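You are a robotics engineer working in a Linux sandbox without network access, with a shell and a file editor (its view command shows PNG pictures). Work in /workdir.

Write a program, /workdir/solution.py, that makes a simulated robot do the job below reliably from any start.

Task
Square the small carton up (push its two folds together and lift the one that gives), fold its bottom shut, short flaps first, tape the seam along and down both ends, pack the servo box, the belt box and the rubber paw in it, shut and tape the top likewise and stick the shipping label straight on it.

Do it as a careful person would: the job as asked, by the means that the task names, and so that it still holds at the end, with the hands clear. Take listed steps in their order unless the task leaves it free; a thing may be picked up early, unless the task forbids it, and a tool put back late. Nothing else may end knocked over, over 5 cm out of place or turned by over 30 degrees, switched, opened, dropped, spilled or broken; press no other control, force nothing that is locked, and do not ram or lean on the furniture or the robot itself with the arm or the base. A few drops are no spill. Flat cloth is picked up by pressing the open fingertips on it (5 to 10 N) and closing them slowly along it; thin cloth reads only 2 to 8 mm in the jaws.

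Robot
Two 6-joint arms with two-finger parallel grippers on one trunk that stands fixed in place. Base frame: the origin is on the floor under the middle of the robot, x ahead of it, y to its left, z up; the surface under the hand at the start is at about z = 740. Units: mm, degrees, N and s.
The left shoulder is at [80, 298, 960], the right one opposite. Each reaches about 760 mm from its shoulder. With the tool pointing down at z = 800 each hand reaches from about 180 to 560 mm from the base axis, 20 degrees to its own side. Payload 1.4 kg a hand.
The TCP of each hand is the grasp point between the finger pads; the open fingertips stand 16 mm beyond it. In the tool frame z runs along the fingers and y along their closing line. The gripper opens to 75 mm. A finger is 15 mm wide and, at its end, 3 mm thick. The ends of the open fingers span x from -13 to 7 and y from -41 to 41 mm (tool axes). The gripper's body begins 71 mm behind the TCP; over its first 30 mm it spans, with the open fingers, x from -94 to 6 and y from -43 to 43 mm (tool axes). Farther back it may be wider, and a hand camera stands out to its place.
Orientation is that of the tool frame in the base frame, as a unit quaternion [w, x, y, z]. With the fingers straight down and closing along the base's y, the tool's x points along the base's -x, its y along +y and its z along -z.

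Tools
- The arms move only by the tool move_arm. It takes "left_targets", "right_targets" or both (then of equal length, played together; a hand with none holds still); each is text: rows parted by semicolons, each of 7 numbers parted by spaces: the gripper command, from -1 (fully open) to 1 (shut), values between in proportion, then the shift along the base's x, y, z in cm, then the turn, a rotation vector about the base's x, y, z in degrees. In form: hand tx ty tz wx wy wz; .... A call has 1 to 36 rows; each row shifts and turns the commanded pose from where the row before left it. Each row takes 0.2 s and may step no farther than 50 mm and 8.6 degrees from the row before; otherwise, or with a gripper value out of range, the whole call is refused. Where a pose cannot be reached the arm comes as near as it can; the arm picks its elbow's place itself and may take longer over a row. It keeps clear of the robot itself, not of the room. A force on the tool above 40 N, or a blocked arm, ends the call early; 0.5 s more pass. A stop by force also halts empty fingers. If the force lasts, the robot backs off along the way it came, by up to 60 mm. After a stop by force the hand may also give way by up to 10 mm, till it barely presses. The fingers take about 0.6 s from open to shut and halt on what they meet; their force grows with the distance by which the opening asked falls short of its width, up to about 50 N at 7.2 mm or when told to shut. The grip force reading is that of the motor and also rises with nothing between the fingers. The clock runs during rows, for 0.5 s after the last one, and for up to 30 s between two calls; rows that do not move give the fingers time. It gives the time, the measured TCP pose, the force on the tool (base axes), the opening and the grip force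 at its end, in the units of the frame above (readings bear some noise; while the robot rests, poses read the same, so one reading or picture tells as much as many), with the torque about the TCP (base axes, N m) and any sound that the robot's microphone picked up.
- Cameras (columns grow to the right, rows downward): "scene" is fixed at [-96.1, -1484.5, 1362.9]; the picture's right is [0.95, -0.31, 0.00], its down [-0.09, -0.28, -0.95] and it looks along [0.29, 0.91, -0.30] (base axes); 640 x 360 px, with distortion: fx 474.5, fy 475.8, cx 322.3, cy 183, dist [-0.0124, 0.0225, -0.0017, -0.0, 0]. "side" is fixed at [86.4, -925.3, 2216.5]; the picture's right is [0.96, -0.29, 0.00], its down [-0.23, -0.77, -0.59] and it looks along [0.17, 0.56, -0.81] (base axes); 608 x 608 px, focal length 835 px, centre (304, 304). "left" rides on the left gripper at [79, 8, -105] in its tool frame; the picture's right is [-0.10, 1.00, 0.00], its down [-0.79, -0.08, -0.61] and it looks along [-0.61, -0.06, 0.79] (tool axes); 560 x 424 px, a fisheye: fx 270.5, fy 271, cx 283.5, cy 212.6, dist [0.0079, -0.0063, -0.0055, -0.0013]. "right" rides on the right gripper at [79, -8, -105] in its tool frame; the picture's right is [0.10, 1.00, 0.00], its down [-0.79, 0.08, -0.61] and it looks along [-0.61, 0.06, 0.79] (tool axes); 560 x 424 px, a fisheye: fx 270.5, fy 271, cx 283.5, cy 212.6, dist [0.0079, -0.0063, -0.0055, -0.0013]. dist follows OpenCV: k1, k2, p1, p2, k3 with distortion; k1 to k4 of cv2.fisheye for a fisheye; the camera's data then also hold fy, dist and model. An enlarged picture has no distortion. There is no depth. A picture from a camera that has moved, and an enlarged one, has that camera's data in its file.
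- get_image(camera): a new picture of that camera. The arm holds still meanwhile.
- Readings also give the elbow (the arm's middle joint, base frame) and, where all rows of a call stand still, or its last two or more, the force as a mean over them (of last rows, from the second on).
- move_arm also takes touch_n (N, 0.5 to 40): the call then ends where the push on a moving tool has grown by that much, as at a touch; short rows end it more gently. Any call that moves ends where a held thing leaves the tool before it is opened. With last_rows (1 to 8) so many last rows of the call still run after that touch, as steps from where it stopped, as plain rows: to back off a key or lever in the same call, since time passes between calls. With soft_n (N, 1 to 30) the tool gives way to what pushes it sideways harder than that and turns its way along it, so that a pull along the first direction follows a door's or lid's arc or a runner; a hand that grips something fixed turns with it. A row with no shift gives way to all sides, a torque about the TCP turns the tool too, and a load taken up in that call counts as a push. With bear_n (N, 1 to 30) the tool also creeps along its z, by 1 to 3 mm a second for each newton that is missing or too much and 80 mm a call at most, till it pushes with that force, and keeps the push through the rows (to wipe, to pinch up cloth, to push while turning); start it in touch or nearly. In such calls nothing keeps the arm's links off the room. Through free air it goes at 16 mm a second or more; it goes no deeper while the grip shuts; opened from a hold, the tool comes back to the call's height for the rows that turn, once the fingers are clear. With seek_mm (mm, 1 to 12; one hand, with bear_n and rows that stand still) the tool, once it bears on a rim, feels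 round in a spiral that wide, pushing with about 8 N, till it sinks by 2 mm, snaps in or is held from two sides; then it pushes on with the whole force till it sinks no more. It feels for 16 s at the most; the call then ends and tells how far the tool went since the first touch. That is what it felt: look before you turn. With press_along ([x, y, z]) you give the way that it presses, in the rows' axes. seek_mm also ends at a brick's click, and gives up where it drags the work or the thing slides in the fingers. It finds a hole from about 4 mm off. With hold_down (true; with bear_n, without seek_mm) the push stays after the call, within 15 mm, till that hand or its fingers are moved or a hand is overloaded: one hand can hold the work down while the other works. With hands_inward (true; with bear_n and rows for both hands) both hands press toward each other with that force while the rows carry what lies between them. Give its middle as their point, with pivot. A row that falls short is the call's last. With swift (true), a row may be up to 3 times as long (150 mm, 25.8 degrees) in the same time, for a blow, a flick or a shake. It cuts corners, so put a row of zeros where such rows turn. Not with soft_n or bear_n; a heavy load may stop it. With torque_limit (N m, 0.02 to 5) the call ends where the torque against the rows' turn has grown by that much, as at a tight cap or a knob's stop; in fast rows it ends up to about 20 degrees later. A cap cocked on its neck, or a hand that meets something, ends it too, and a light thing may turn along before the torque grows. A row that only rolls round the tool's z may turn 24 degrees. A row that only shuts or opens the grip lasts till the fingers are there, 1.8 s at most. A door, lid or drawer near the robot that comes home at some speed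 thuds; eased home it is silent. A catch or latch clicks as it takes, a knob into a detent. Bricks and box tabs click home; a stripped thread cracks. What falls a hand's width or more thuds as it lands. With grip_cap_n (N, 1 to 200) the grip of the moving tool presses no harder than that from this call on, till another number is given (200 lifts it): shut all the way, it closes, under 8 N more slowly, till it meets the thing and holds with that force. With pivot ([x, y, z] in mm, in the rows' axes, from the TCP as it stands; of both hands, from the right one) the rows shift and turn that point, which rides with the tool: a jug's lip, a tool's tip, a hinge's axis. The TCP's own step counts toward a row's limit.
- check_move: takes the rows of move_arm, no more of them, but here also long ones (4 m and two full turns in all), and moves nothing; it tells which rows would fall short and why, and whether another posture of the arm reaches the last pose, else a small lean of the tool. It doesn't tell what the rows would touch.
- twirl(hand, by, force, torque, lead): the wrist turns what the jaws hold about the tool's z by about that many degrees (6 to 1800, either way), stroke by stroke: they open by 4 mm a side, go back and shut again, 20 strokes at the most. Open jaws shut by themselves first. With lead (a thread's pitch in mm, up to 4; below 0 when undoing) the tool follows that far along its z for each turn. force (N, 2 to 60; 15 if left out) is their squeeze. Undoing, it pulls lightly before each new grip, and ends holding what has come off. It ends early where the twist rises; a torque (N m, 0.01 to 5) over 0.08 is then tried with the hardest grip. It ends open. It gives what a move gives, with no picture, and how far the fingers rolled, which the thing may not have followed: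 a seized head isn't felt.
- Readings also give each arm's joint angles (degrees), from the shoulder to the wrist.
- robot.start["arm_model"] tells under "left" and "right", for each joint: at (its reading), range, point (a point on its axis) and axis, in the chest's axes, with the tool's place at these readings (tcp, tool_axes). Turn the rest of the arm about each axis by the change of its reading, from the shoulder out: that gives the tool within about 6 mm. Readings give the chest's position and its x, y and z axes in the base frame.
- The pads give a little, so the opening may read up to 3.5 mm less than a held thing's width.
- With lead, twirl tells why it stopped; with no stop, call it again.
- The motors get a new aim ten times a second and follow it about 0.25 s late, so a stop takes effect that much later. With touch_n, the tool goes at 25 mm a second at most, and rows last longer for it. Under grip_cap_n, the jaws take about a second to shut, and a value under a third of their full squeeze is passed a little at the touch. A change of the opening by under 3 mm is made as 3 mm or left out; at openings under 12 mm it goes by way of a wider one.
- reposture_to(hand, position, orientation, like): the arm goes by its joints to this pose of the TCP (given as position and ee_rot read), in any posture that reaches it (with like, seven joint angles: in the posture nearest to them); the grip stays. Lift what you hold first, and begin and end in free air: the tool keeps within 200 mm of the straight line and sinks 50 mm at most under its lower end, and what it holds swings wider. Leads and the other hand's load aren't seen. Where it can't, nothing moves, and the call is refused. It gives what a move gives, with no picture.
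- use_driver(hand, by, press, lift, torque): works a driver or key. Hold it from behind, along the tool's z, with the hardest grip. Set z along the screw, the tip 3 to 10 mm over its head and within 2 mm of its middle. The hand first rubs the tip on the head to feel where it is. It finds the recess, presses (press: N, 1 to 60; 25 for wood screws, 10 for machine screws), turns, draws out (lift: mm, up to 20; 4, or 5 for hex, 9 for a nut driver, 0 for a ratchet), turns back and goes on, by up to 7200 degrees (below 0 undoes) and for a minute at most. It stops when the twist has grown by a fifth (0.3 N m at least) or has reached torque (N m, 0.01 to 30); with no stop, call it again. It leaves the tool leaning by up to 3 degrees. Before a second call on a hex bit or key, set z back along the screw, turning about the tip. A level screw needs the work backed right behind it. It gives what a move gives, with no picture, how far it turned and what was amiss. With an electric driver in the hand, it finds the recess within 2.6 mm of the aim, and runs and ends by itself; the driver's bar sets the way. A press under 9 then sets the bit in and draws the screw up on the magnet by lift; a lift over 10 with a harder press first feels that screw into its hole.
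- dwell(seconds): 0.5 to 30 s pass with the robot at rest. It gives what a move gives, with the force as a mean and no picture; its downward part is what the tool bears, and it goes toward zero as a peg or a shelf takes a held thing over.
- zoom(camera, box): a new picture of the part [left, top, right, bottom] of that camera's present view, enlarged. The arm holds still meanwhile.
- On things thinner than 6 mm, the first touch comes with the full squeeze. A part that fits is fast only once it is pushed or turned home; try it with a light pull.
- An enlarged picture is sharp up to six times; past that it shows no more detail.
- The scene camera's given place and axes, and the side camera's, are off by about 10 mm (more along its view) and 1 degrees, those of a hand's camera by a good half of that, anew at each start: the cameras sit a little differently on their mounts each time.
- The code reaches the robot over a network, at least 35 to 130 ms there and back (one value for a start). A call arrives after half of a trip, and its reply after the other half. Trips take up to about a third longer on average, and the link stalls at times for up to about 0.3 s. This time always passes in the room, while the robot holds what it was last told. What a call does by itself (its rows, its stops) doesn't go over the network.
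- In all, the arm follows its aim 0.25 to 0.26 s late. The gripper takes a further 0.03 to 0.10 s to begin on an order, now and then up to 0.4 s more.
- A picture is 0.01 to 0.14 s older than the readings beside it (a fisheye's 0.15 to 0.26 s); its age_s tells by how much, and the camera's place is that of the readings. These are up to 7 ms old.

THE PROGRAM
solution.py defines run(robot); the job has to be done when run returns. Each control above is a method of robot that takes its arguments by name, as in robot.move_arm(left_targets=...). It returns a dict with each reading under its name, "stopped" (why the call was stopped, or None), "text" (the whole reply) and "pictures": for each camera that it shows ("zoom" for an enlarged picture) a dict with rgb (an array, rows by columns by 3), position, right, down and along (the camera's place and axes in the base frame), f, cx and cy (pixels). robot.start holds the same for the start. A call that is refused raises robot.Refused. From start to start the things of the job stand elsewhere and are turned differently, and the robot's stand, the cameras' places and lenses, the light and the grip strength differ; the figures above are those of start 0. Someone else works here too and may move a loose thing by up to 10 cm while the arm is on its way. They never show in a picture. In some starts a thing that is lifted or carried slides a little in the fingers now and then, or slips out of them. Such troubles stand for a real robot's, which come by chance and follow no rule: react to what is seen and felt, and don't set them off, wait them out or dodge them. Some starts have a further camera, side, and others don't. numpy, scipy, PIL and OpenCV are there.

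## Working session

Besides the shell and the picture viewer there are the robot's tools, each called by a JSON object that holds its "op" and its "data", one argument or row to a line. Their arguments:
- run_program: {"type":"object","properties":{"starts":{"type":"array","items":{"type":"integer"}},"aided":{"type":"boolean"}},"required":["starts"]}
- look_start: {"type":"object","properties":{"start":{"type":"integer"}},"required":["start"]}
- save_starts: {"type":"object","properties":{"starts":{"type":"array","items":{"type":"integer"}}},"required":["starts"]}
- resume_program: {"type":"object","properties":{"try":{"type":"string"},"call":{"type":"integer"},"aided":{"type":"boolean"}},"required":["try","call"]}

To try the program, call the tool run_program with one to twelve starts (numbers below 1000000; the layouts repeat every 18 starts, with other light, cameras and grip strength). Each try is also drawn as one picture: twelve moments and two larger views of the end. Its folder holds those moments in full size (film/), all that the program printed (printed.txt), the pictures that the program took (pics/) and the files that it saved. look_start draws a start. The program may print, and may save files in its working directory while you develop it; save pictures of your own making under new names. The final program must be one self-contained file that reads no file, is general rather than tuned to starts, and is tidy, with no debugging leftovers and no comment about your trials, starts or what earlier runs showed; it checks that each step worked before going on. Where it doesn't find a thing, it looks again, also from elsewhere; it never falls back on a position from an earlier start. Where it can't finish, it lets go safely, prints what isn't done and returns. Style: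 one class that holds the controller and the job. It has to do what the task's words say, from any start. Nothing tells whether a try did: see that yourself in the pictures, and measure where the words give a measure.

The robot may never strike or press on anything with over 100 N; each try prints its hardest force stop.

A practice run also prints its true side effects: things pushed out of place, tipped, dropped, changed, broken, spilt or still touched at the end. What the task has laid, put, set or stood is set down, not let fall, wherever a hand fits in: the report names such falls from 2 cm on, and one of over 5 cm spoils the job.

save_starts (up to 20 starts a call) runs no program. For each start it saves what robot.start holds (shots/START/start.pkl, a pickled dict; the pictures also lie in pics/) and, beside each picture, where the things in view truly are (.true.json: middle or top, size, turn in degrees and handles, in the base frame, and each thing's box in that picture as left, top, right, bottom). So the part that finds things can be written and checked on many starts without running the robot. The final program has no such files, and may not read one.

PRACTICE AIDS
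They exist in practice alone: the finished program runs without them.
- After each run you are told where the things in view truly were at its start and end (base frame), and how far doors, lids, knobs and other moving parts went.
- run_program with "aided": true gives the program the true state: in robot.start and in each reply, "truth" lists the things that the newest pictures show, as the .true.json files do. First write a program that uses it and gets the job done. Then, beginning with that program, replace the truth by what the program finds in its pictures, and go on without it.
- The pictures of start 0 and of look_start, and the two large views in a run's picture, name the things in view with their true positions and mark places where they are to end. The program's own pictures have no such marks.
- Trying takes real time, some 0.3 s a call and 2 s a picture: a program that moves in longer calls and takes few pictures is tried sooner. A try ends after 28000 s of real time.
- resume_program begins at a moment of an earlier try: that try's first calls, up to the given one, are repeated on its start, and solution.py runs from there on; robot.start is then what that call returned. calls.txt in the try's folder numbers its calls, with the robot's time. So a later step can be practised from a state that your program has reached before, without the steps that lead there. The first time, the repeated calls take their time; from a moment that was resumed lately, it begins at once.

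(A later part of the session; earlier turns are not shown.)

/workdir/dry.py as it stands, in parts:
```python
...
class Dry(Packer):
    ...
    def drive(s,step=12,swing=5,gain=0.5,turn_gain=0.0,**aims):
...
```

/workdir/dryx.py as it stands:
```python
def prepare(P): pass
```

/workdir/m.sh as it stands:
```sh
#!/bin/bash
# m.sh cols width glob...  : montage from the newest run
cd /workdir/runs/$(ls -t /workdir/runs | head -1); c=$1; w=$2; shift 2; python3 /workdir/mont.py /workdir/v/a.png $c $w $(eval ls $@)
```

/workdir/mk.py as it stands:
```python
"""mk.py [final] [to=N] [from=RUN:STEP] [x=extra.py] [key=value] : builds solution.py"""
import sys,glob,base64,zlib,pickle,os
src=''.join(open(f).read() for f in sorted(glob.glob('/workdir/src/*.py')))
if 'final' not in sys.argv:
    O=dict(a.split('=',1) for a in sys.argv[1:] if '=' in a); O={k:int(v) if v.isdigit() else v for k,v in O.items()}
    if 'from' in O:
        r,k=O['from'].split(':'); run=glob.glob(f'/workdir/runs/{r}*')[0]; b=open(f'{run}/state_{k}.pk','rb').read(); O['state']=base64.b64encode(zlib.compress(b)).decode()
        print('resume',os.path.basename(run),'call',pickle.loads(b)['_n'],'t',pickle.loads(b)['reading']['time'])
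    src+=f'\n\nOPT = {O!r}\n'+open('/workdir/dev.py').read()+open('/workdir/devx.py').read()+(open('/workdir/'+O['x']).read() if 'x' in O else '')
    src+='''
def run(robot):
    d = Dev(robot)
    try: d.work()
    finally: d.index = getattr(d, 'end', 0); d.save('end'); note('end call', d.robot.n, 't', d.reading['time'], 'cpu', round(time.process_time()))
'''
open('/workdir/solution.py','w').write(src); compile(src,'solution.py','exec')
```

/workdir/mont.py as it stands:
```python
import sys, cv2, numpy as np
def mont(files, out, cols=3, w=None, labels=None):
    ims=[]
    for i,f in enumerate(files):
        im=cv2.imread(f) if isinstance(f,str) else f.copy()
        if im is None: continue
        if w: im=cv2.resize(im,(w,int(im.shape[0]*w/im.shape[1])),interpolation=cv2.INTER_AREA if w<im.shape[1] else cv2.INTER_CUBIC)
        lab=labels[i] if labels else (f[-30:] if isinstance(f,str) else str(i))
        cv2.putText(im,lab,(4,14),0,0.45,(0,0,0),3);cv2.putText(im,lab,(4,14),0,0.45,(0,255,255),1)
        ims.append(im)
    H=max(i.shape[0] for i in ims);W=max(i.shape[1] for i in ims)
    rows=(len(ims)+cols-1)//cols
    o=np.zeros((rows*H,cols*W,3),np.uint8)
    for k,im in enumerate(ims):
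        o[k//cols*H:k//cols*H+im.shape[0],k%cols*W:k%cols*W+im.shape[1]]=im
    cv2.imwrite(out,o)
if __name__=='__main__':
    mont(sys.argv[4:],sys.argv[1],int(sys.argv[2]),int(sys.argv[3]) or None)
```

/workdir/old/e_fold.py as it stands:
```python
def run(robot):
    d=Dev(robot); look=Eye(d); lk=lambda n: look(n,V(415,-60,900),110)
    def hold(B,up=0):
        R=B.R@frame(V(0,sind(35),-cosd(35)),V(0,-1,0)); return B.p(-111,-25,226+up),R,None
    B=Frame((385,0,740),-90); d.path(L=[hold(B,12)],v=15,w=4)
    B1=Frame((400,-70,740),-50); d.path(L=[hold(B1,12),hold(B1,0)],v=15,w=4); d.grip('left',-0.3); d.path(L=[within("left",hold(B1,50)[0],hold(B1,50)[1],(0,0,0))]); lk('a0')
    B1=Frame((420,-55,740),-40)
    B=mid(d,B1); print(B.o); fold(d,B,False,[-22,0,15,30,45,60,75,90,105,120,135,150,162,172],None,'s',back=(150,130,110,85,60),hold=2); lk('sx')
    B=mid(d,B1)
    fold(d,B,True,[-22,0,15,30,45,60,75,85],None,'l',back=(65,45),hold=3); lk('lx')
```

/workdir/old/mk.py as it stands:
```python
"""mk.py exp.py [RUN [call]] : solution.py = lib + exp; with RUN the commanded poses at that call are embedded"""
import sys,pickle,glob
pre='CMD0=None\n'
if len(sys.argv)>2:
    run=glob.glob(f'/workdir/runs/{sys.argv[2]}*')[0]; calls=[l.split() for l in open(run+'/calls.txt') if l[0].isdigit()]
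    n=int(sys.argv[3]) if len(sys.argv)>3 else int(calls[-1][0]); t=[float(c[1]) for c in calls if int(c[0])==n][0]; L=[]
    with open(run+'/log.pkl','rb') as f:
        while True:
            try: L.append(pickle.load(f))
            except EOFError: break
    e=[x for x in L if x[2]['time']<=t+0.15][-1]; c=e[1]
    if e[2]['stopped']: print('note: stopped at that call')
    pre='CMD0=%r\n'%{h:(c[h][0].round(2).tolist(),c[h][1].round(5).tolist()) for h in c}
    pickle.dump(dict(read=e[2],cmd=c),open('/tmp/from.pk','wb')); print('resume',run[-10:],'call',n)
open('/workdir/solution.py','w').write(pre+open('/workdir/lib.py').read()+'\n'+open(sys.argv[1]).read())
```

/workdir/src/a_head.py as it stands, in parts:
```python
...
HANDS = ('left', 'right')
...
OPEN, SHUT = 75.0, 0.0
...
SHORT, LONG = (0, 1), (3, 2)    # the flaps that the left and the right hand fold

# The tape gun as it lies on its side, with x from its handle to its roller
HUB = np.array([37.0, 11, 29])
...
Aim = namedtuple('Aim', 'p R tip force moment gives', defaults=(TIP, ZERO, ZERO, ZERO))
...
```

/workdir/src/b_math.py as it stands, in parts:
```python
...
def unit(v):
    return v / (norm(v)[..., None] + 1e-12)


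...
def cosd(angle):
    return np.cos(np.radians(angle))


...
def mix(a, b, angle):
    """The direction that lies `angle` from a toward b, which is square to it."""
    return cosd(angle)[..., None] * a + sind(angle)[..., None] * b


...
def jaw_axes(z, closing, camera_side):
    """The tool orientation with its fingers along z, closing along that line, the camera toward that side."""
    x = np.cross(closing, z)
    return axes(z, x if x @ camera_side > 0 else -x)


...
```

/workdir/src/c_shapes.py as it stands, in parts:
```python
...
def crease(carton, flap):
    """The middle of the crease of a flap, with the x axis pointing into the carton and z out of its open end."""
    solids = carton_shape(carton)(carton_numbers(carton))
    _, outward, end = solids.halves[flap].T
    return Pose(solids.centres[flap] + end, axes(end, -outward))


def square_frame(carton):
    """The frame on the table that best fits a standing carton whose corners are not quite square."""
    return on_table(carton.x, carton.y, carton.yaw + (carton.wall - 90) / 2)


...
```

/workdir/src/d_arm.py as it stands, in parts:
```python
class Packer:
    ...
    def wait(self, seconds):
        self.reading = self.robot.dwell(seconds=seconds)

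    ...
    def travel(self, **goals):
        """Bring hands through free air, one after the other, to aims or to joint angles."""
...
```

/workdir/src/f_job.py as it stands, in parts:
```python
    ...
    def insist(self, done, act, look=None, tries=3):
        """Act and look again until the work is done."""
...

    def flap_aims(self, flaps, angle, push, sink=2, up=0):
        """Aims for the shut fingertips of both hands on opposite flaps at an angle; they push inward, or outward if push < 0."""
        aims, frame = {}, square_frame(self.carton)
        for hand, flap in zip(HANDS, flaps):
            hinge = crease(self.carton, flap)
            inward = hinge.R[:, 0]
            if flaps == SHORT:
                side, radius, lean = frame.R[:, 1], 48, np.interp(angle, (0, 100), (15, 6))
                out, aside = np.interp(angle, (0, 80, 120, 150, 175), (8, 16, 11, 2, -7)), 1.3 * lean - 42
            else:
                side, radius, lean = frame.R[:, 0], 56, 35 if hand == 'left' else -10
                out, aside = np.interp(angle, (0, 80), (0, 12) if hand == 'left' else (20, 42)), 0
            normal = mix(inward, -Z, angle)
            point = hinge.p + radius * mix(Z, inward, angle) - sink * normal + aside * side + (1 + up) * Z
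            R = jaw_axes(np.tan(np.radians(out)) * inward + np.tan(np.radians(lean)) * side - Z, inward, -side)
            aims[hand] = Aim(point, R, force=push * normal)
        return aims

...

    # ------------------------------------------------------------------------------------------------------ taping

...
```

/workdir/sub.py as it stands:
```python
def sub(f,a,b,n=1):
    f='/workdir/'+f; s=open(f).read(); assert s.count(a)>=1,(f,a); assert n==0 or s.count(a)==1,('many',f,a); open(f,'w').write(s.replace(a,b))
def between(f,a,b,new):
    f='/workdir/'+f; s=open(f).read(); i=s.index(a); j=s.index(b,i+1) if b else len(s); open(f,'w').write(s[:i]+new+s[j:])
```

View /workdir/runs/060_start2/film.png

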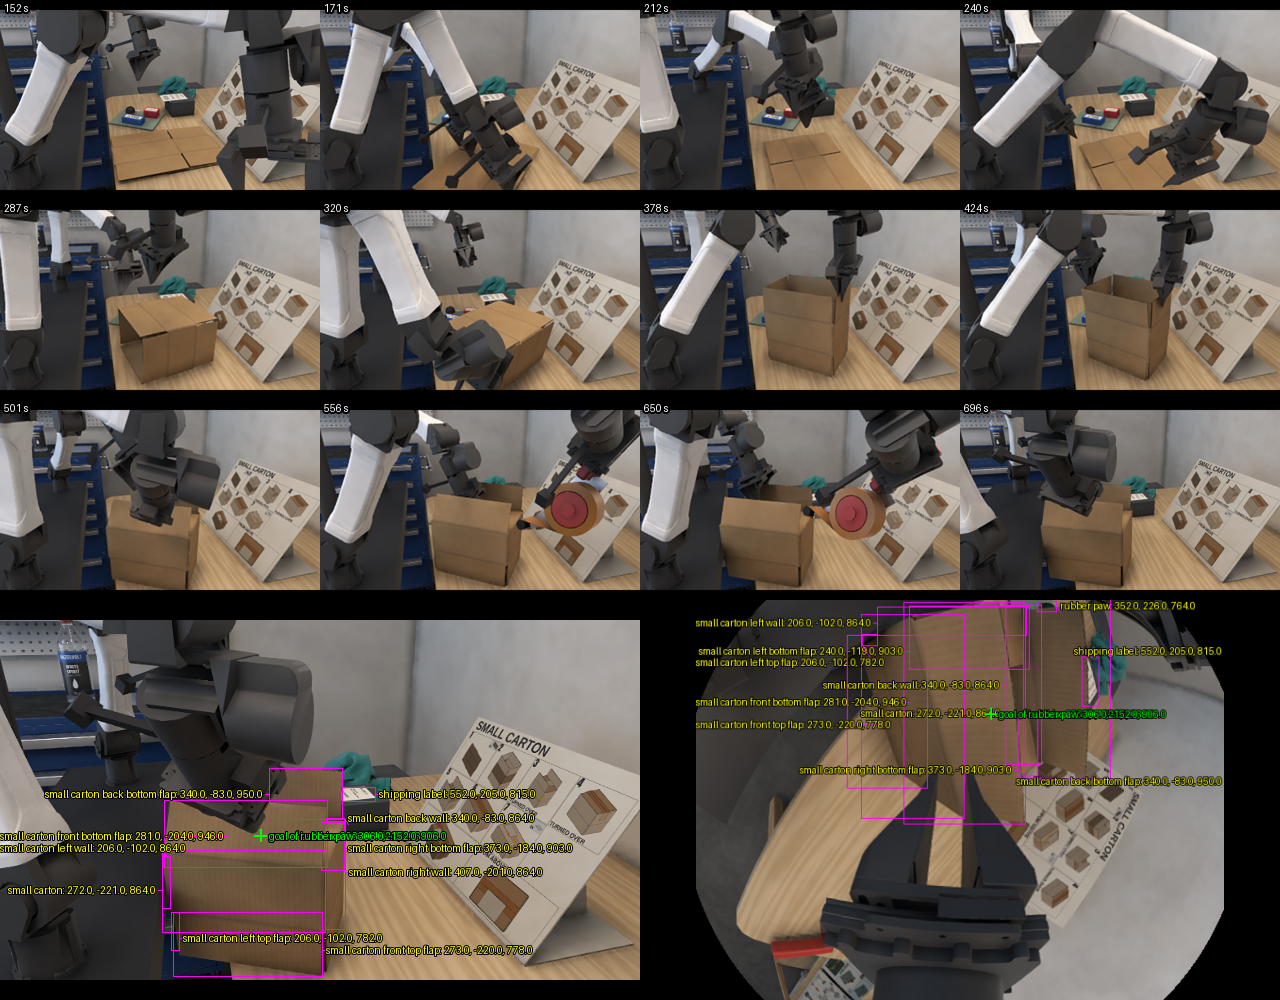

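```bash
cd /workdir && grep -n "def " lib.py | cut -c1-150; ls runs | tr '\n' ' '; ls old
```

```text
4:def V(*a): return np.array(a, float)
5:def unit(v): v=np.asarray(v,float); return v/np.linalg.norm(v)
6:def rot(axis, deg): return Rot.from_rotvec(unit(axis)*np.radians(deg)).as_matrix()
7:def Rz(d): return rot((0,0,1),d)
8:def Ry(d): return rot((0,1,0),d)
9:def Rx(d): return rot((1,0,0),d)
10:def q2R(q): return Rot.from_quat([q[1],q[2],q[3],q[0]]).as_matrix()
11:def rv(R): return np.degrees(Rot.from_matrix(R).as_rotvec())
12:def fromrv(v): return Rot.from_rotvec(np.radians(v)).as_matrix()
14:def frame(z,x):
17:    def __init__(s,model,chest=(0,0,960)):
22:    def fk(s,q,full=False):
30:    def ik(s,p,R,q0=None):
41:    def __init__(s,robot,cal=0):
53:    def upd(s,r):
55:    def pose(s,h): return s.K.true(h,np.array(s.last[h+'_position'],float), q2R(s.last[h+'_ee_rot']))
56:    def tip(s,h): p,R=s.pose(h); return p+16*R[:,2]
57:    def settle(s,h,p,R,n=2,tag=''):
60:    def q(s,h): return np.array(s.last[h+'_joint angles'])[[0,1,3,4,5,6]]
61:    def show(s,tag='',hs=('left','right')):
70:    def brief(s,hs=('left','right')):
72:    def sync(s,h): s.cmd[h]=s.pose(h)
73:    def path(s,L=None,R=None,v=40,w=8,tag='',**kw):
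117:    def jpath(s,L=None,R=None,v=45,w=8,**kw):
135:    def go(s,h,p=None,R=None,g=None,**kw):
138:    def by(s,h,d,**kw): return s.go(h,s.cmd[h][0]+d,**kw)
139:    def grip(s,h,g,**kw): return s.path(**{h[0].upper():[(None,None,g)]},**kw)
140:    def wait(s,t=0.5,tag=''):
143:    def pic(s,cam,name=None):
145:    def save(s,p,name,r):
149:    def zoom(s,cam,box,name=None):
153:    def angles(s,tag=''):
158:def tipto(p,R): return np.asarray(p,float)-TIP*R[:,2]
160:    def __init__(s,o,yaw): s.o=np.array(o,float); s.R=Rz(yaw)
161:    def p(s,*a): return s.o+s.R@np.array(a,float)
162:    def d(s,*a): return s.R@np.array(a,float)
163:    def inv(s,p): return s.R.T@(np.asarray(p)-s.o)
164:def sind(a): return np.sin(np.radians(a))
165:def cosd(a): return np.cos(np.radians(a))
168:def ik(h,p,R):
185:def lean(R,h,p,deg):
190:    def __init__(s,pic):
194:    def pix(s,X):
205:    def proj(s,P): return s.pix((np.atleast_2d(P)-s.p)@s.R)
206:    def bearing(s,uv):
214:    def ray(s,uv): return s.bearing(uv)@s.R.T
215:    def onz(s,uv,z):
217:    def ortho(s,o,ex,ey,nx,ny):
220:def fk(h,q):
227:def sag(h,q):
232:    def __init__(s): s.x={h:np.zeros(12) for h in ('left','right')}
233:    def true(s,h,p,R):
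236:    def read(s,h,p,R):
241:    def campose(s,h,p,R,cp,cR):
244:    def cam(s,h,pic,read):
246:    def tracks(s,cams):
253:        def find(a):
271:    def solve(s,cams,T=None,table=True):
317:def loaded(h,p,R,F,at=None,M=(0,0,0)):
325:    def __init__(s,d,h,C,R,off,g): s.d=d; s.h=h; s.C=C; s.R=R; s.off=np.array(off,float); s.g=g; s.bias=np.zeros(3)
326:    def wp(s,x,y,z,F=(0,0,0),R=None,g=None):
329:    def go(s,*a,F=(0,0,0),R=None,g=None,**kw): return s.d.path(**{s.h[0].upper():[s.wp(*a,F,R,g)]},**kw)
330:    def at(s): p,R=s.d.pose(s.h); return s.C.inv(p+R@s.off)
331:    def F(s): return s.C.R.T@np.array(s.d.last[s.h+'_wrist_force'])
332:    def servo(s,a,b,n,axes=(0,0,1),gain=0.8,say=False):
336:def lowfinger(R): return V(0,-np.sign(R[2,1])*39,16)
337:def body(d):
344:def best(h,p,z,y,prefer=None):
349:def within(h,P,R,off=(0,0,16),F=(0,0,0),margin=4):
358:    def __init__(s,d,off=(0,0,16),gain=0.7): s.d=d; s.off=np.array(off,float); s.bias={'left':np.zeros(3),'right':np.zeros(3)}; s.gain=gain; s.err
359:    def step(s,W,gain=None,v=12,**kw):
363:    def say(s): print('     ',*[f"{h[0]} err{s.err[h]} bias{s.bias[h]} F{np.round(s.d.last[h+'_wrist_force']).astype(int)}" for h in s.err])
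364:def mid(d,plan):
369:def fold(d,B,long,angles,look=None,tag='',zh=169,back=(),hold=0):
373:    def wp(h,a,r=r,n=2):
392:    def __init__(s,d,tau=15,x=-70,flip=1):
394:    def Q(s,t,lam): return rot(np.cross(Z,t),lam)@np.column_stack([-Z,-t,np.cross(Z,t)])
395:    def wp(s,P,Q,F=(0,0,0),w=1):
398:    def now(s): p,R=s.d.pose('right'); Q=R@s.Rg.T; return p+Q@(RO-s.GP),Q
399:    def learn(s,gain=0.7,axes=np.eye(3)):
401:def extra(d):
405:    def __init__(s,d): s.d=d; s.S=Cam(d.pic('scene')); s.T=Cam(d.pic('side')); s.seen=set(d.truth)
406:    def __call__(s,n,at,w=70,cam='scene',say=True):
412:def view(h,c,at,fix=None):
420:def vblock(B,h,tilt=32,swing=0):
423:def tipover(d,B,look,shift=150,N=5):
425:    def wp(h,th,back=0,gap=0,up=0,N=0):
428:    def go(*a,gain=0.5,v=12,**k):
442:def standup(d,c,phi,foot,W,look,e=32):
444:    def pose(c,phi,th,back=0,up=0,e=e):
449:    def go(*W,**kw): d.path(R=[(w[0]+off,w[1]) for w in W],**kw)
454:def mid2(d,plan):
458:def pack(d,B,name,x,y,a,b,off,w,look):
469:def spread(d,B,zh):
471:    def wp(h,a,F,up=0):
479:def tape(d,B,H,G,look):
490:    def go(x,z,lam,F=0,a=0,v=10,gain=0.5,drag=0):
002_start0 003_start0 004_start0 005_start0 006_start0 007_start0 008_start0 009_start0 010_start0 011_start0 012_start0 013_start0 014_start0 015_start0 016_start0 017_start0 018_start0 019_start0 020_start0 021_start0 022_start0 023_start0 024_start0 025_start0 026_start0 027_start0 028_start0 029_start0 030_start0 031_start0 032_start0 033_start0 034_start0 035_start0 036_start0 037_start0 038_start0 039_start0 040_start0 041_start0 042_start0 043_start0 044_start0 045_start0 046_start0 047_start0 048_start0 049_start0 050_start0 051_start0 052_start0 053_start0 054_start0 055_start0 056_start0 057_start2 058_start2 059_start2 060_start2 cal.py
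cal0.pk
dry.py
e.py
e_fold.py
e_gun.py
e_hold.py
e_label1.py
e_label2.py
e_pack.py
e_short.py
e_square.py
e_stand.py
e_tape.py
e_turn.py
fitk.py
fr.py
kp.py
mk.py
ov.py
sfm.py
st1.py
st2.py
st3.py
st4.py
t.py
```

```bash
cd /workdir && sed -n 356,390p lib.py | cut -c1-260; grep -n "fold(" old/e_fold.py old/e_turn.py old/e_pack.py old/e_label1.py old/e.py | cut -c1-260; ls runs/060_start2/pics | tail -22 | tr '\n' ' '; cat off.py | cut -c1-220
```

```text
class Follow:
    """tips follow points; what the soft arm lags behind is added to the next aim"""
    def __init__(s,d,off=(0,0,16),gain=0.7): s.d=d; s.off=np.array(off,float); s.bias={'left':np.zeros(3),'right':np.zeros(3)}; s.gain=gain; s.err={}
    def step(s,W,gain=None,v=12,**kw):
        s.d.path(**{h[0].upper():[(*within(h,P+s.bias[h],R,s.off,F),None)] for h,(P,R,F) in W.items()},v=v,**kw)
        for h,(P,R,F) in W.items():
            p,Q=s.d.pose(h); s.err[h]=P-p-Q@s.off; b=s.bias[h]+(s.gain if gain is None else gain)*s.err[h]; s.bias[h]=b*min(1,30/(np.linalg.norm(b)+1e-9))
    def say(s): print('     ',*[f"{h[0]} err{s.err[h]} bias{s.bias[h]} F{np.round(s.d.last[h+'_wrist_force']).astype(int)}" for h in s.err])
def mid(d,plan):
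    """middle of the standing carton from truth"""
    if 'DRY' in globals() or not d.last['text']: return plan
    T=d.truth; t=T['small carton']; a=T['left wall']['now']; o=np.array(t['centre'])+Rz(t['yaw'])@V(76*cosd(a),76*sind(a),0)
    return Frame((o[0]-2,o[1],740),t['yaw']+(a-90)/2)
def fold(d,B,long,angles,look=None,tag='',zh=169,back=(),hold=0):
    U={'left':B.d(0,-1,0),'right':B.d(0,1,0)} if long else {'left':B.d(1,0,0),'right':B.d(-1,0,0)}
    half,zh,M,r=(76,zh+4,0.4,56) if long else (111,zh,0.3,48)
    side=B.d(1,0,0) if long else B.d(0,1,0)
    def wp(h,a,r=r,n=2):
        beta={'left':35,'right':-10} if long else {h:np.interp(a,[0,100],[15,6]) for h in U}
        u=U[h]; N=cosd(a)*u-sind(a)*Z; P=B.p(0,0,zh)-half*u+r*(sind(a)*u+cosd(a)*Z)-n*N-(0 if long else 42-beta[h]*1.3)*side
        out=np.interp(a,[0,80,120,150,175],[8,16,11,2,-7]) if not long else np.interp(a,[0,80],[0,12] if h=='left' else [20,42])
        R=best(h,P,-Z+np.tan(np.radians(out))*u+np.tan(np.radians(beta[h]))*side,u,-side if h=='left' or not long else side*SR)
        return P,R,N*M*1000/r*np.interp(a,[0,13,50,90,120,160],[0,0.9,1,0.85,0.65,0.7])
    up=lambda h,z: (*within(h,wp(h,angles[0])[0]+z*Z,wp(h,angles[0])[1]),1)
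    d.jpath(L=[up('left',45)],R=[up('right',45)]); f=Follow(d,gain=0.5)
    for a in angles:
        f.step({h:wp(h,a) for h in U})
        if look and a>=(15 if long else 140): look(f'{tag}{a}'); f.say()
    if hold: d.wait(hold)
    for a in back:
        f.bias={h:f.bias[h]*0.5 for h in U}; f.step({h:(*wp(h,a,n=12)[:2],0*Z) for h in U},gain=0)
    d.path(**{h[0].upper():[within(h,wp(h,back[-1])[0]+z*Z-U[h]*o,wp(h,back[-1])[1]) for z,o in ((25,15),(45,45))] for h in U},v=15)
SR=-1

RO=V(143,-45,29); COM=V(15,-5,26); GW=5.0
old/e_fold.py:8:    B=mid(d,B1); print(B.o); fold(d,B,False,[-22,0,15,30,45,60,75,90,105,120,135,150,162,172],None,'s',back=(150,130,110,85,60),hold=2); lk('sx')
old/e_fold.py:10:    fold(d,B,True,[-22,0,15,30,45,60,75,85],None,'l',back=(65,45),hold=3); lk('lx')
old/e_pack.py:14:    fold(d,B,False,[-22,0,15,30,45,60,75,90,105,120,135,150,162,172],ls,'s',zh=98,back=(150,130,110,85,60),hold=2); ls('sx')
old/e_pack.py:16:    fold(d,B,True,[-22,0,15,30,45,60,75,85],None,'l',zh=98,back=(65,45),hold=3); ls('lx')
320_right.json 320_right.png 340_left.json 340_left.png 342_right.json 342_right.png 344_left.json 344_left.png 346_right.json 346_right.png 359_right.json 359_right.png 361_right.json 361_right.png 371_right.json 371_right.png 392_left.json 392_left.png 394_right.json 394_right.png 395_zoom.json 395_zoom.png """offline helpers: exec(open('off.py').read())"""
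import glob,pickle,json,time,sys,os
SRC=''.join(open(f).read() for f in sorted(glob.glob('/workdir/src/*.py'))); OPT={'dry':1}
exec(compile(SRC,'src','exec')); exec(open('/workdir/dev.py').read())
from mont import mont
def loadall(f):
    L=[]
    with open(f,'rb') as h:
        while True:
            try: L.append(dec(pickle.load(h)))
            except EOFError: return L
def rundir(r): return sorted(glob.glob(f'/workdir/runs/{r}*'))[-1]
def load_views(r,rgb=True):
    d=rundir(r); out=[]; cal={}
    if os.path.exists(d+'/survey.pk'): cal={n:(p,R) for n,p,R in loadall(d+'/survey.pk')[0]['poses']}
    for o in loadall(d+'/views.pk'):
        v=SimpleNamespace(**o['view']); v.n=o['n']; v.tag=o['tag']; v.guess=o['carton']; v.truth={t['name'].replace('small carton ',''):t for t in o['truth']}; v.run=os.path.basename(d)
        v.file=d+'/pics/'+PICS(d)[len(out)]
        if rgb: v.rgb=cv2.imread(v.file)[:,:,::-1].copy(); v.clear=cv2.imdecode(v.clear,0); v.tint=tint_of(v.rgb)
        if v.n in cal: v.p,v.R=cal[v.n]
        out.append(v)
    return out
_P={}
def PICS(d):
    if d not in _P: _P[d]=sorted((f for f in os.listdir(d+'/pics') if f.endswith(('left.png','right.png')) and not f.startswith('000')),key=lambda f:int(f.split('_')[0]))
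    return _P[d]
def truths(views):
    T={}
    for v in views: T.update(v.truth)
    return T
def masked(v):
    im=v.rgb[:,:,::-1].copy(); cv2.drawContours(im,cv2.findContours(v.clear,cv2.RETR_LIST,cv2.CHAIN_APPROX_SIMPLE)[0],-1,(255,0,255),1); return im
def draw(v,solids,im=None,c=(0,255,0),k=2):
    if im is None: im=cv2.resize(v.rgb[:,:,::-1],None,fx=k,fy=k,interpolation=cv2.INTER_CUBIC)
    parts,places,_=outline(solids); P=spots(solids,parts,places); P=P[unhidden(solids,P,v.p)]
    for u in project(v,P): cv2.circle(im,tuple(np.round((u+0.5)*k-0.5).astype(int).tolist()),1,c,-1)
    return im
def crop(v,im,solids,k=2,m=40):
    u=project(v,solids.centres)*k; c=(u.min(0)+u.max(0))/2; w=np.ptp(u,axis=0).max()/2+m*k
    return cv2.getRectSubPix(im,(int(2*w),int(2*w)),(float(c[0]),float(c[1])))
def blank():
    P=Packer.__new__(Packer); P.random=np.random.default_rng(0); P.wood={}; return P
```

```bash
cd /workdir && ls runs/060_start2/film; ./m.sh 2 640 '*_s[5678].jpg'
```

```text
00_152s.png
01_171s.png
02_212s.png
03_240s.png
04_287s.png
05_320s.png
06_378s.png
07_424s.png
08_501s.png
09_556s.png
10_650s.png
11_696s.png
```

View /workdir/v/a.png

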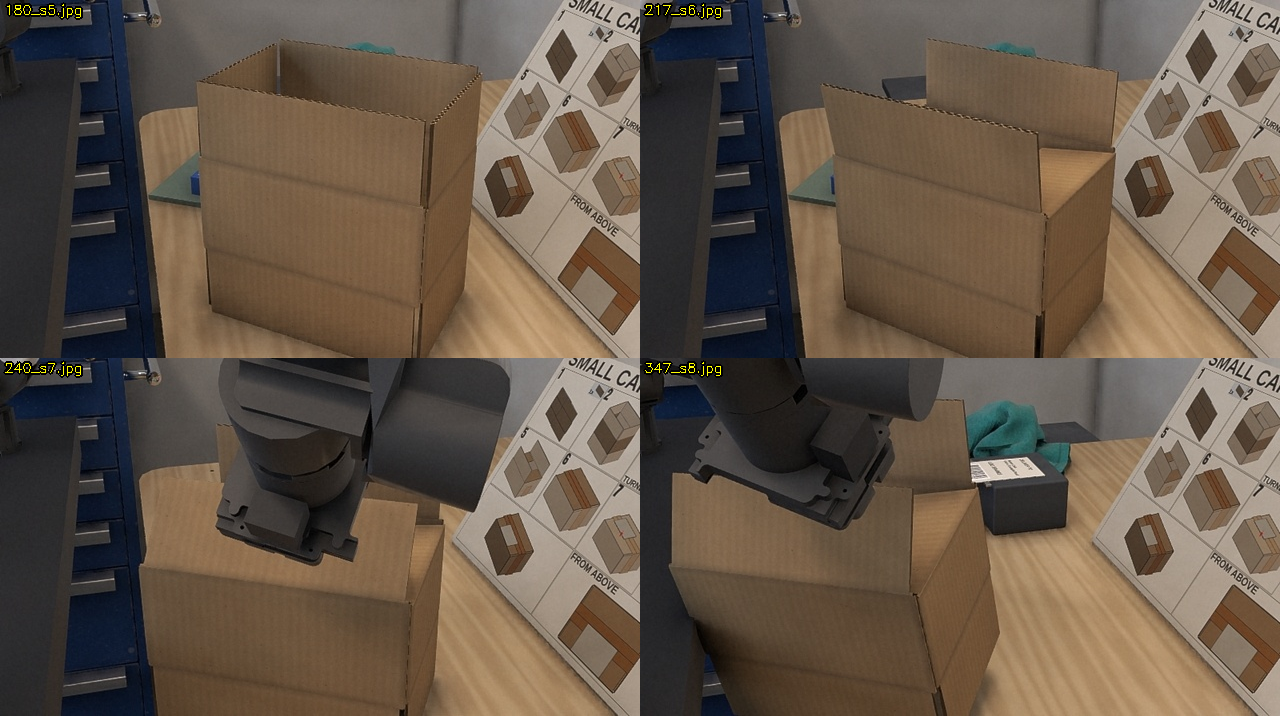

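```bash
cd /workdir
cat sub.py; python3 - <<'E'
from sub import *
between('src/f_job.py','    def flap_aims(','    # ------------------------------------------------------------------------------------------------------ taping','''    def flap_aims(self, flaps, angles, radii=56, pushes=0, sink=2, up=0):
        """Aims for the shut fingertips of both hands on opposite flaps; they push inward, or outward if pushes < 0."""
        aims, frame = {}, square_frame(self.carton)
        for hand, flap, angle, radius, push in np.broadcast(HANDS, flaps, angles, radii, pushes):
            hinge = crease(self.carton, flap)
            inward = hinge.R[:, 0]
            if flaps == SHORT:
                side, lean = frame.R[:, 1], np.interp(angle, (0, 100), (15, 6))
                out, aside = np.interp(angle, (0, 80, 120, 150, 175), (11, 16, 11, 2, -7)), 1.3 * lean - 42
            else:
                side, lean, aside = frame.R[:, 0], 35 if hand == 'left' else -10, 0
                out = np.interp(angle, (-10, 0, 80), (0, 0, 12) if hand == 'left' else (8, 20, 42))
            normal = mix(inward, -Z, angle)
            point = hinge.p + radius * mix(Z, inward, angle) - sink * normal + aside * side + (1 + up) * Z
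            R = jaw_axes(np.tan(np.radians(out)) * inward + np.tan(np.radians(lean)) * side - Z, inward, -side)
            aims[str(hand)] = Aim(point, R, force=push * normal)
        return aims

    def bend(self, flaps, angles, radii, pushes, sink=2):
        """Push two flaps to angles, and harder while a hand falls short."""
        aims = self.flap_aims(flaps, angles, radii, pushes, sink)
        for _ in range(3):
            if max(miss @ unit(aims[hand].force) for hand, miss in self.drive(**aims).items()) < 5:
                return

    def spread(self):
        """Bend the long flaps outward, so that the short ones pass between them."""
        self.opening = {hand: SHUT for hand in HANDS}
        self.travel(**self.flap_aims(LONG, 26, 46, sink=-5, up=55))
        for angle, push in ((26, 0), (5, 0), (-10, -5), (-20, -6.5), (-28, -6.5)):
            self.bend(LONG, angle, 46, push, -5)
        self.drive(gain=0, **self.flap_aims(LONG, 8, 46, sink=-5))
        self.drive(15, gain=0, **self.flap_aims(LONG, 8, 46, sink=-5, up=60))
        self.carton = self.carton._replace(flaps=np.r_[self.carton.flaps[:2], -6, -6])

    def fold(self, flaps, moment, radius, angles, back, rest):
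        """Fold two opposite flaps through the angles, so far that they spring back no farther than to `rest`.

        The carton is too light to stay put while a fresh crease is broken. So at first the flaps take turns:
        one is pushed near its edge, and the other backs it up, held near its crease, where it does not give.
        """
        start = np.minimum(-22, self.carton.flaps[list(flaps)].min() - np.array([12, 22]))
        self.opening = {hand: SHUT for hand in HANDS}
        self.travel(**self.flap_aims(flaps, start, (62, 34), up=np.array(60)))
        self.drive(**self.flap_aims(flaps, start, (62, 34)))
        for pair, radii, share in TAKING_TURNS:
            lead = np.argmax(radii)
            self.bend(flaps, pair, radii, share * moment / radii[lead] * cosd(pair[lead]) / cosd(pair))
        for angle in angles:
            self.bend(flaps, angle, radius, np.interp(angle, (50, 90, 120, 160), (1, 0.85, 0.65, 0.7)) * moment / radius)
        self.wait(3)
        for angle in back:
            self.lag = {hand: lag / 2 for hand, lag in self.lag.items()}
            self.drive(gain=0, **self.flap_aims(flaps, angle, radius, sink=12))
        self.drive(15, gain=0, **self.flap_aims(flaps, back[-1], radius, sink=25, up=45))
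        self.carton = self.carton._replace(flaps=np.where(np.isin(range(4), flaps), rest, self.carton.flaps))

    def fold_short_flaps(self):
        def fold():
            self.spread()
            self.fold(SHORT, 300, 48, [*range(45, 151, 15), 162, 172], (150, 130, 110, 85, 60), 96)
        self.insist(lambda: self.carton.flaps[:2].min() > 86, fold)

    def fold_long_flaps(self):
        self.insist(lambda: self.carton.flaps[2:].min() > 38, lambda: self.fold(LONG, 420, 56, (45, 60, 75, 86), (65, 45), 46))

''')
sub('src/f_job.py','up=np.array(60)','up=60')
sub('src/a_head.py','''# The tape gun as it lies''','''# How a fold begins: the angles of the left and the right flap, the fingertips' levers, and the share of the full force
TAKING_TURNS = [((0, 0), (62, 34), 0.2), ((12, 4), (62, 34), 0.9), ((24, 4), (62, 34), 1), ((38, 4), (62, 34), 1),
                ((26, 3), (34, 62), 0.3), ((30, 15), (34, 62), 0.9), ((30, 27), (34, 62), 1), ((32, 40), (38, 62), 1)]

# The tape gun as it lies''')
E
cat dry.py | head -60 | cut -c1-200
```

```text
def sub(f,a,b,n=1):
    f='/workdir/'+f; s=open(f).read(); assert s.count(a)>=1,(f,a); assert n==0 or s.count(a)==1,('many',f,a); open(f,'w').write(s.replace(a,b))
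def between(f,a,b,new):
    f='/workdir/'+f; s=open(f).read(); i=s.index(a); j=s.index(b,i+1) if b else len(s); open(f,'w').write(s[:i]+new+s[j:])
"""dry.py [bench x y] : the whole job on a mock robot with perfect tracking; prints the least gaps per step"""
exec(open('/workdir/off.py').read())
class Mock:
    class Refused(Exception): pass
    def __init__(s): s.start=pickle.load(open('/workdir/shots/0/start.pkl','rb')); s.n=0; s.rows=0
    def move_arm(s,**k):
        s.n+=1; s.rows+=2.5+len(next(v for a,v in k.items() if a.endswith('targets')).split(';')); return {'stopped':None,'text':'','heard':'rip snap'}
    def dwell(s,seconds): s.rows+=seconds*5; return {}
class Dry(Packer):
    def __init__(s,base=None):
        s.virtual=None; super().__init__(Mock()); s.virtual=dict(s.order); s.stats={}; s.expect=OPEN; s.trace=[]
    def read_pose(s,h): return super().read_pose(h) if s.virtual is None else s.virtual[h]
    def width(s,h): return s.opening[h]
    def grip(s,h,o,**k):
        s.opening[h]=o; f=sys._getframe(1).f_code.co_name
        return {'take_gun':22,'carry':2.6,'take_item':42,'take_label':0.4}.get(f,o)
    def check(s):
        S={h:s.spheres(h,inverse(h,s.virtual[h])[0]) for h in HANDS}
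        g={'arms':(cdist(S['left'][0],S['right'][0])-S['left'][1][:,None]-S['right'][1]).min()}
        for h in HANDS:
            g[h[0]+'beam']=box_gap(TRUNK_BEAM,*S[h]); g[h[0]+'leaf']=box_gap(s.leaflet,*S[h]); g[h[0]+'lim']=inverse(h,s.order[h])[1]
        for k,v in g.items(): s.stats[k]=min(s.stats.get(k,999),v)
    def play(s,paths,*a,**k):
        super().play(paths,*a,**k)
        if sys._getframe(1).f_code.co_name=='travel': s.virtual.update({h:p[-1] for h,p in paths.items()})
    def drive(s,step=12,swing=5,gain=0.5,turn_gain=0.0,**aims):
        aims={h:a if isinstance(a,list) else [a] for h,a in aims.items()}
        for row in zip(*aims.values()):
            s.play({h:[s.command(h,a)] for h,a in zip(aims,row)},step,swing); s.robot.n-=1; s.robot.rows-=2.5
            mine={}
            for h,a in zip(aims,row):
                c=s.order[h]; ideal=s.as_read(h,loaded(h,Pose(a.p-a.R@a.tip,a.R),a.p,a.force,a.moment)) if inverse(h,Pose(a.p-a.R@a.tip,a.R))[1]>-3 else s.as_read(h,Pose(a.p-a.R@a.tip,a.R))
                lean=rotvec(c.R@ideal.R.T); R=turned(lean)@a.R; mine[h[0]+'lean']=-norm(lean)
                s.virtual[h]=s.as_read(h,Pose(a.p-R@a.tip,R)); s.busy[h]=a.force.any() or len(s.load[h])>0
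            old=s.stats; s.stats=mine; s.check(); s.trace.append((sys._getframe(1).f_code.co_name,{h:(a.p.round(),inverse(h,s.order[h])[0].round()) for h,a in zip(aims,row)},s.stats)); s.stats={k:min(
        s.robot.n+=1; s.robot.rows+=2.5
        return {h:ZERO for h in aims}
    def picture(s,h,**k): s.stats['pics']=s.stats.get('pics',0)+1; return None
    def fit_carton(s,*a,**k): return 1
    def fit_gun(s,*a,**k): return True
    def gun_in_hand(s,h): return h
    def insist(s,done,act,look=None,tries=3):
        for _ in range(tries):
            if done(): return
            act(); (look or s.see_carton)()
        assert done()
exec(open('/workdir/dryx.py').read())
def setup(bench,near=None,leaf=None,gun=(450,-450,0)):
    P=Dry(); near=near or bench[0]-170; leaf=leaf or near+385; cells=stack(MAP_X[:,None],MAP_Y,TABLE)
    P.edge_room=np.minimum(cells[...,0]-near,cells[...,1]+650).astype(np.float32); P.free_room=np.minimum(leaf-cells[...,0],bench[1]+190-cells[...,1]).astype(np.float32)
    R=axes(mix(-X,Z,36),Y); P.leaflet=Box(vec(leaf,bench[1],TABLE)+R@vec(0,np.sign(R[2,1])*130,-50),R,vec(280,230,50)); P.bench=vec(*bench); P.gun=vec(*gun); P.floor=TABLE+90
    P.carton=FLAT._replace(x=near+200,y=bench[1]-60,yaw=-110); P.opening={h:SHUT for h in HANDS}; P.travel(left=HOME,right=HOME); prepare(P); return P
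def flag(st): return ' '.join(f'{k} {v:.0f}' for k,v in st.items() if v<{'arms':42,'beam':12,'leaf':20,'lean':-1.5,'lim':-1}.get(k if k=='arms' else k[1:],-99))
def go(P,verbose=True,show=()):
    bad=[]
    for i,(name,step) in enumerate(P.steps()):
        if i==0: continue
        P.stats={}; P.trace=[]; n,r=P.robot.n,P.robot.rows
        try: step()
        except RuntimeError as e:
```

```bash
cd /workdir && python3 - <<'E'
from sub import *
sub('src/f_job.py','''np.minimum(-22, self.carton.flaps[list(flaps)].min() - np.array([12, 22]))''','min(-24, self.carton.flaps[list(flaps)].min() - 16)')
sub('src/f_job.py','''start, (62, 34), up=60))
        self.drive(**self.flap_aims(flaps, start, (62, 34)))''','''start, up=50))
        self.drive(**self.flap_aims(flaps, start))''')
E
python3 dry.py all "[(425,-70),(430,-115),(405,-110),(465,-60)]" | cut -c1-400; python3 mk.py from=060:6 to=8
```

```text
[425. -70.] 3:arms 34 | 4:rlean -4 | 5:rlean -4 | 6:rlean -12 | 7:arms 26 | 8:arms 6 | 9:rlean -10 | 13:rlean -2 | 14:arms 26 | 15:arms 5
[ 430. -115.] 3:arms 35 rlean -4 | 4:rlean -4 | 5:rlean -2 | 6:llean -2 rlean -14 | 7:arms 26 | 8:arms 6 | 9:arms 27 rlean -12 | 13:rlean -4 | 14:arms 26 | 15:arms 5
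[ 405. -110.] 3:arms 37 | 4:rlean -4 | 6:rlean -10 | 7:arms 26 | 8:arms 6 | 9:rlean -10 | 14:arms 26 | 15:arms 5
[465. -60.] 3:arms 30 rlean -4 | 4:rlean -6 | 5:rlean -8 | 6:rlean -18 | 7:arms 26 | 8:llean -6 arms 6 | 9:rlean -14 | 13:rlean -10 | 14:arms 26 | 15:arms 5
resume 060_start2 call 181 t 387.7
```

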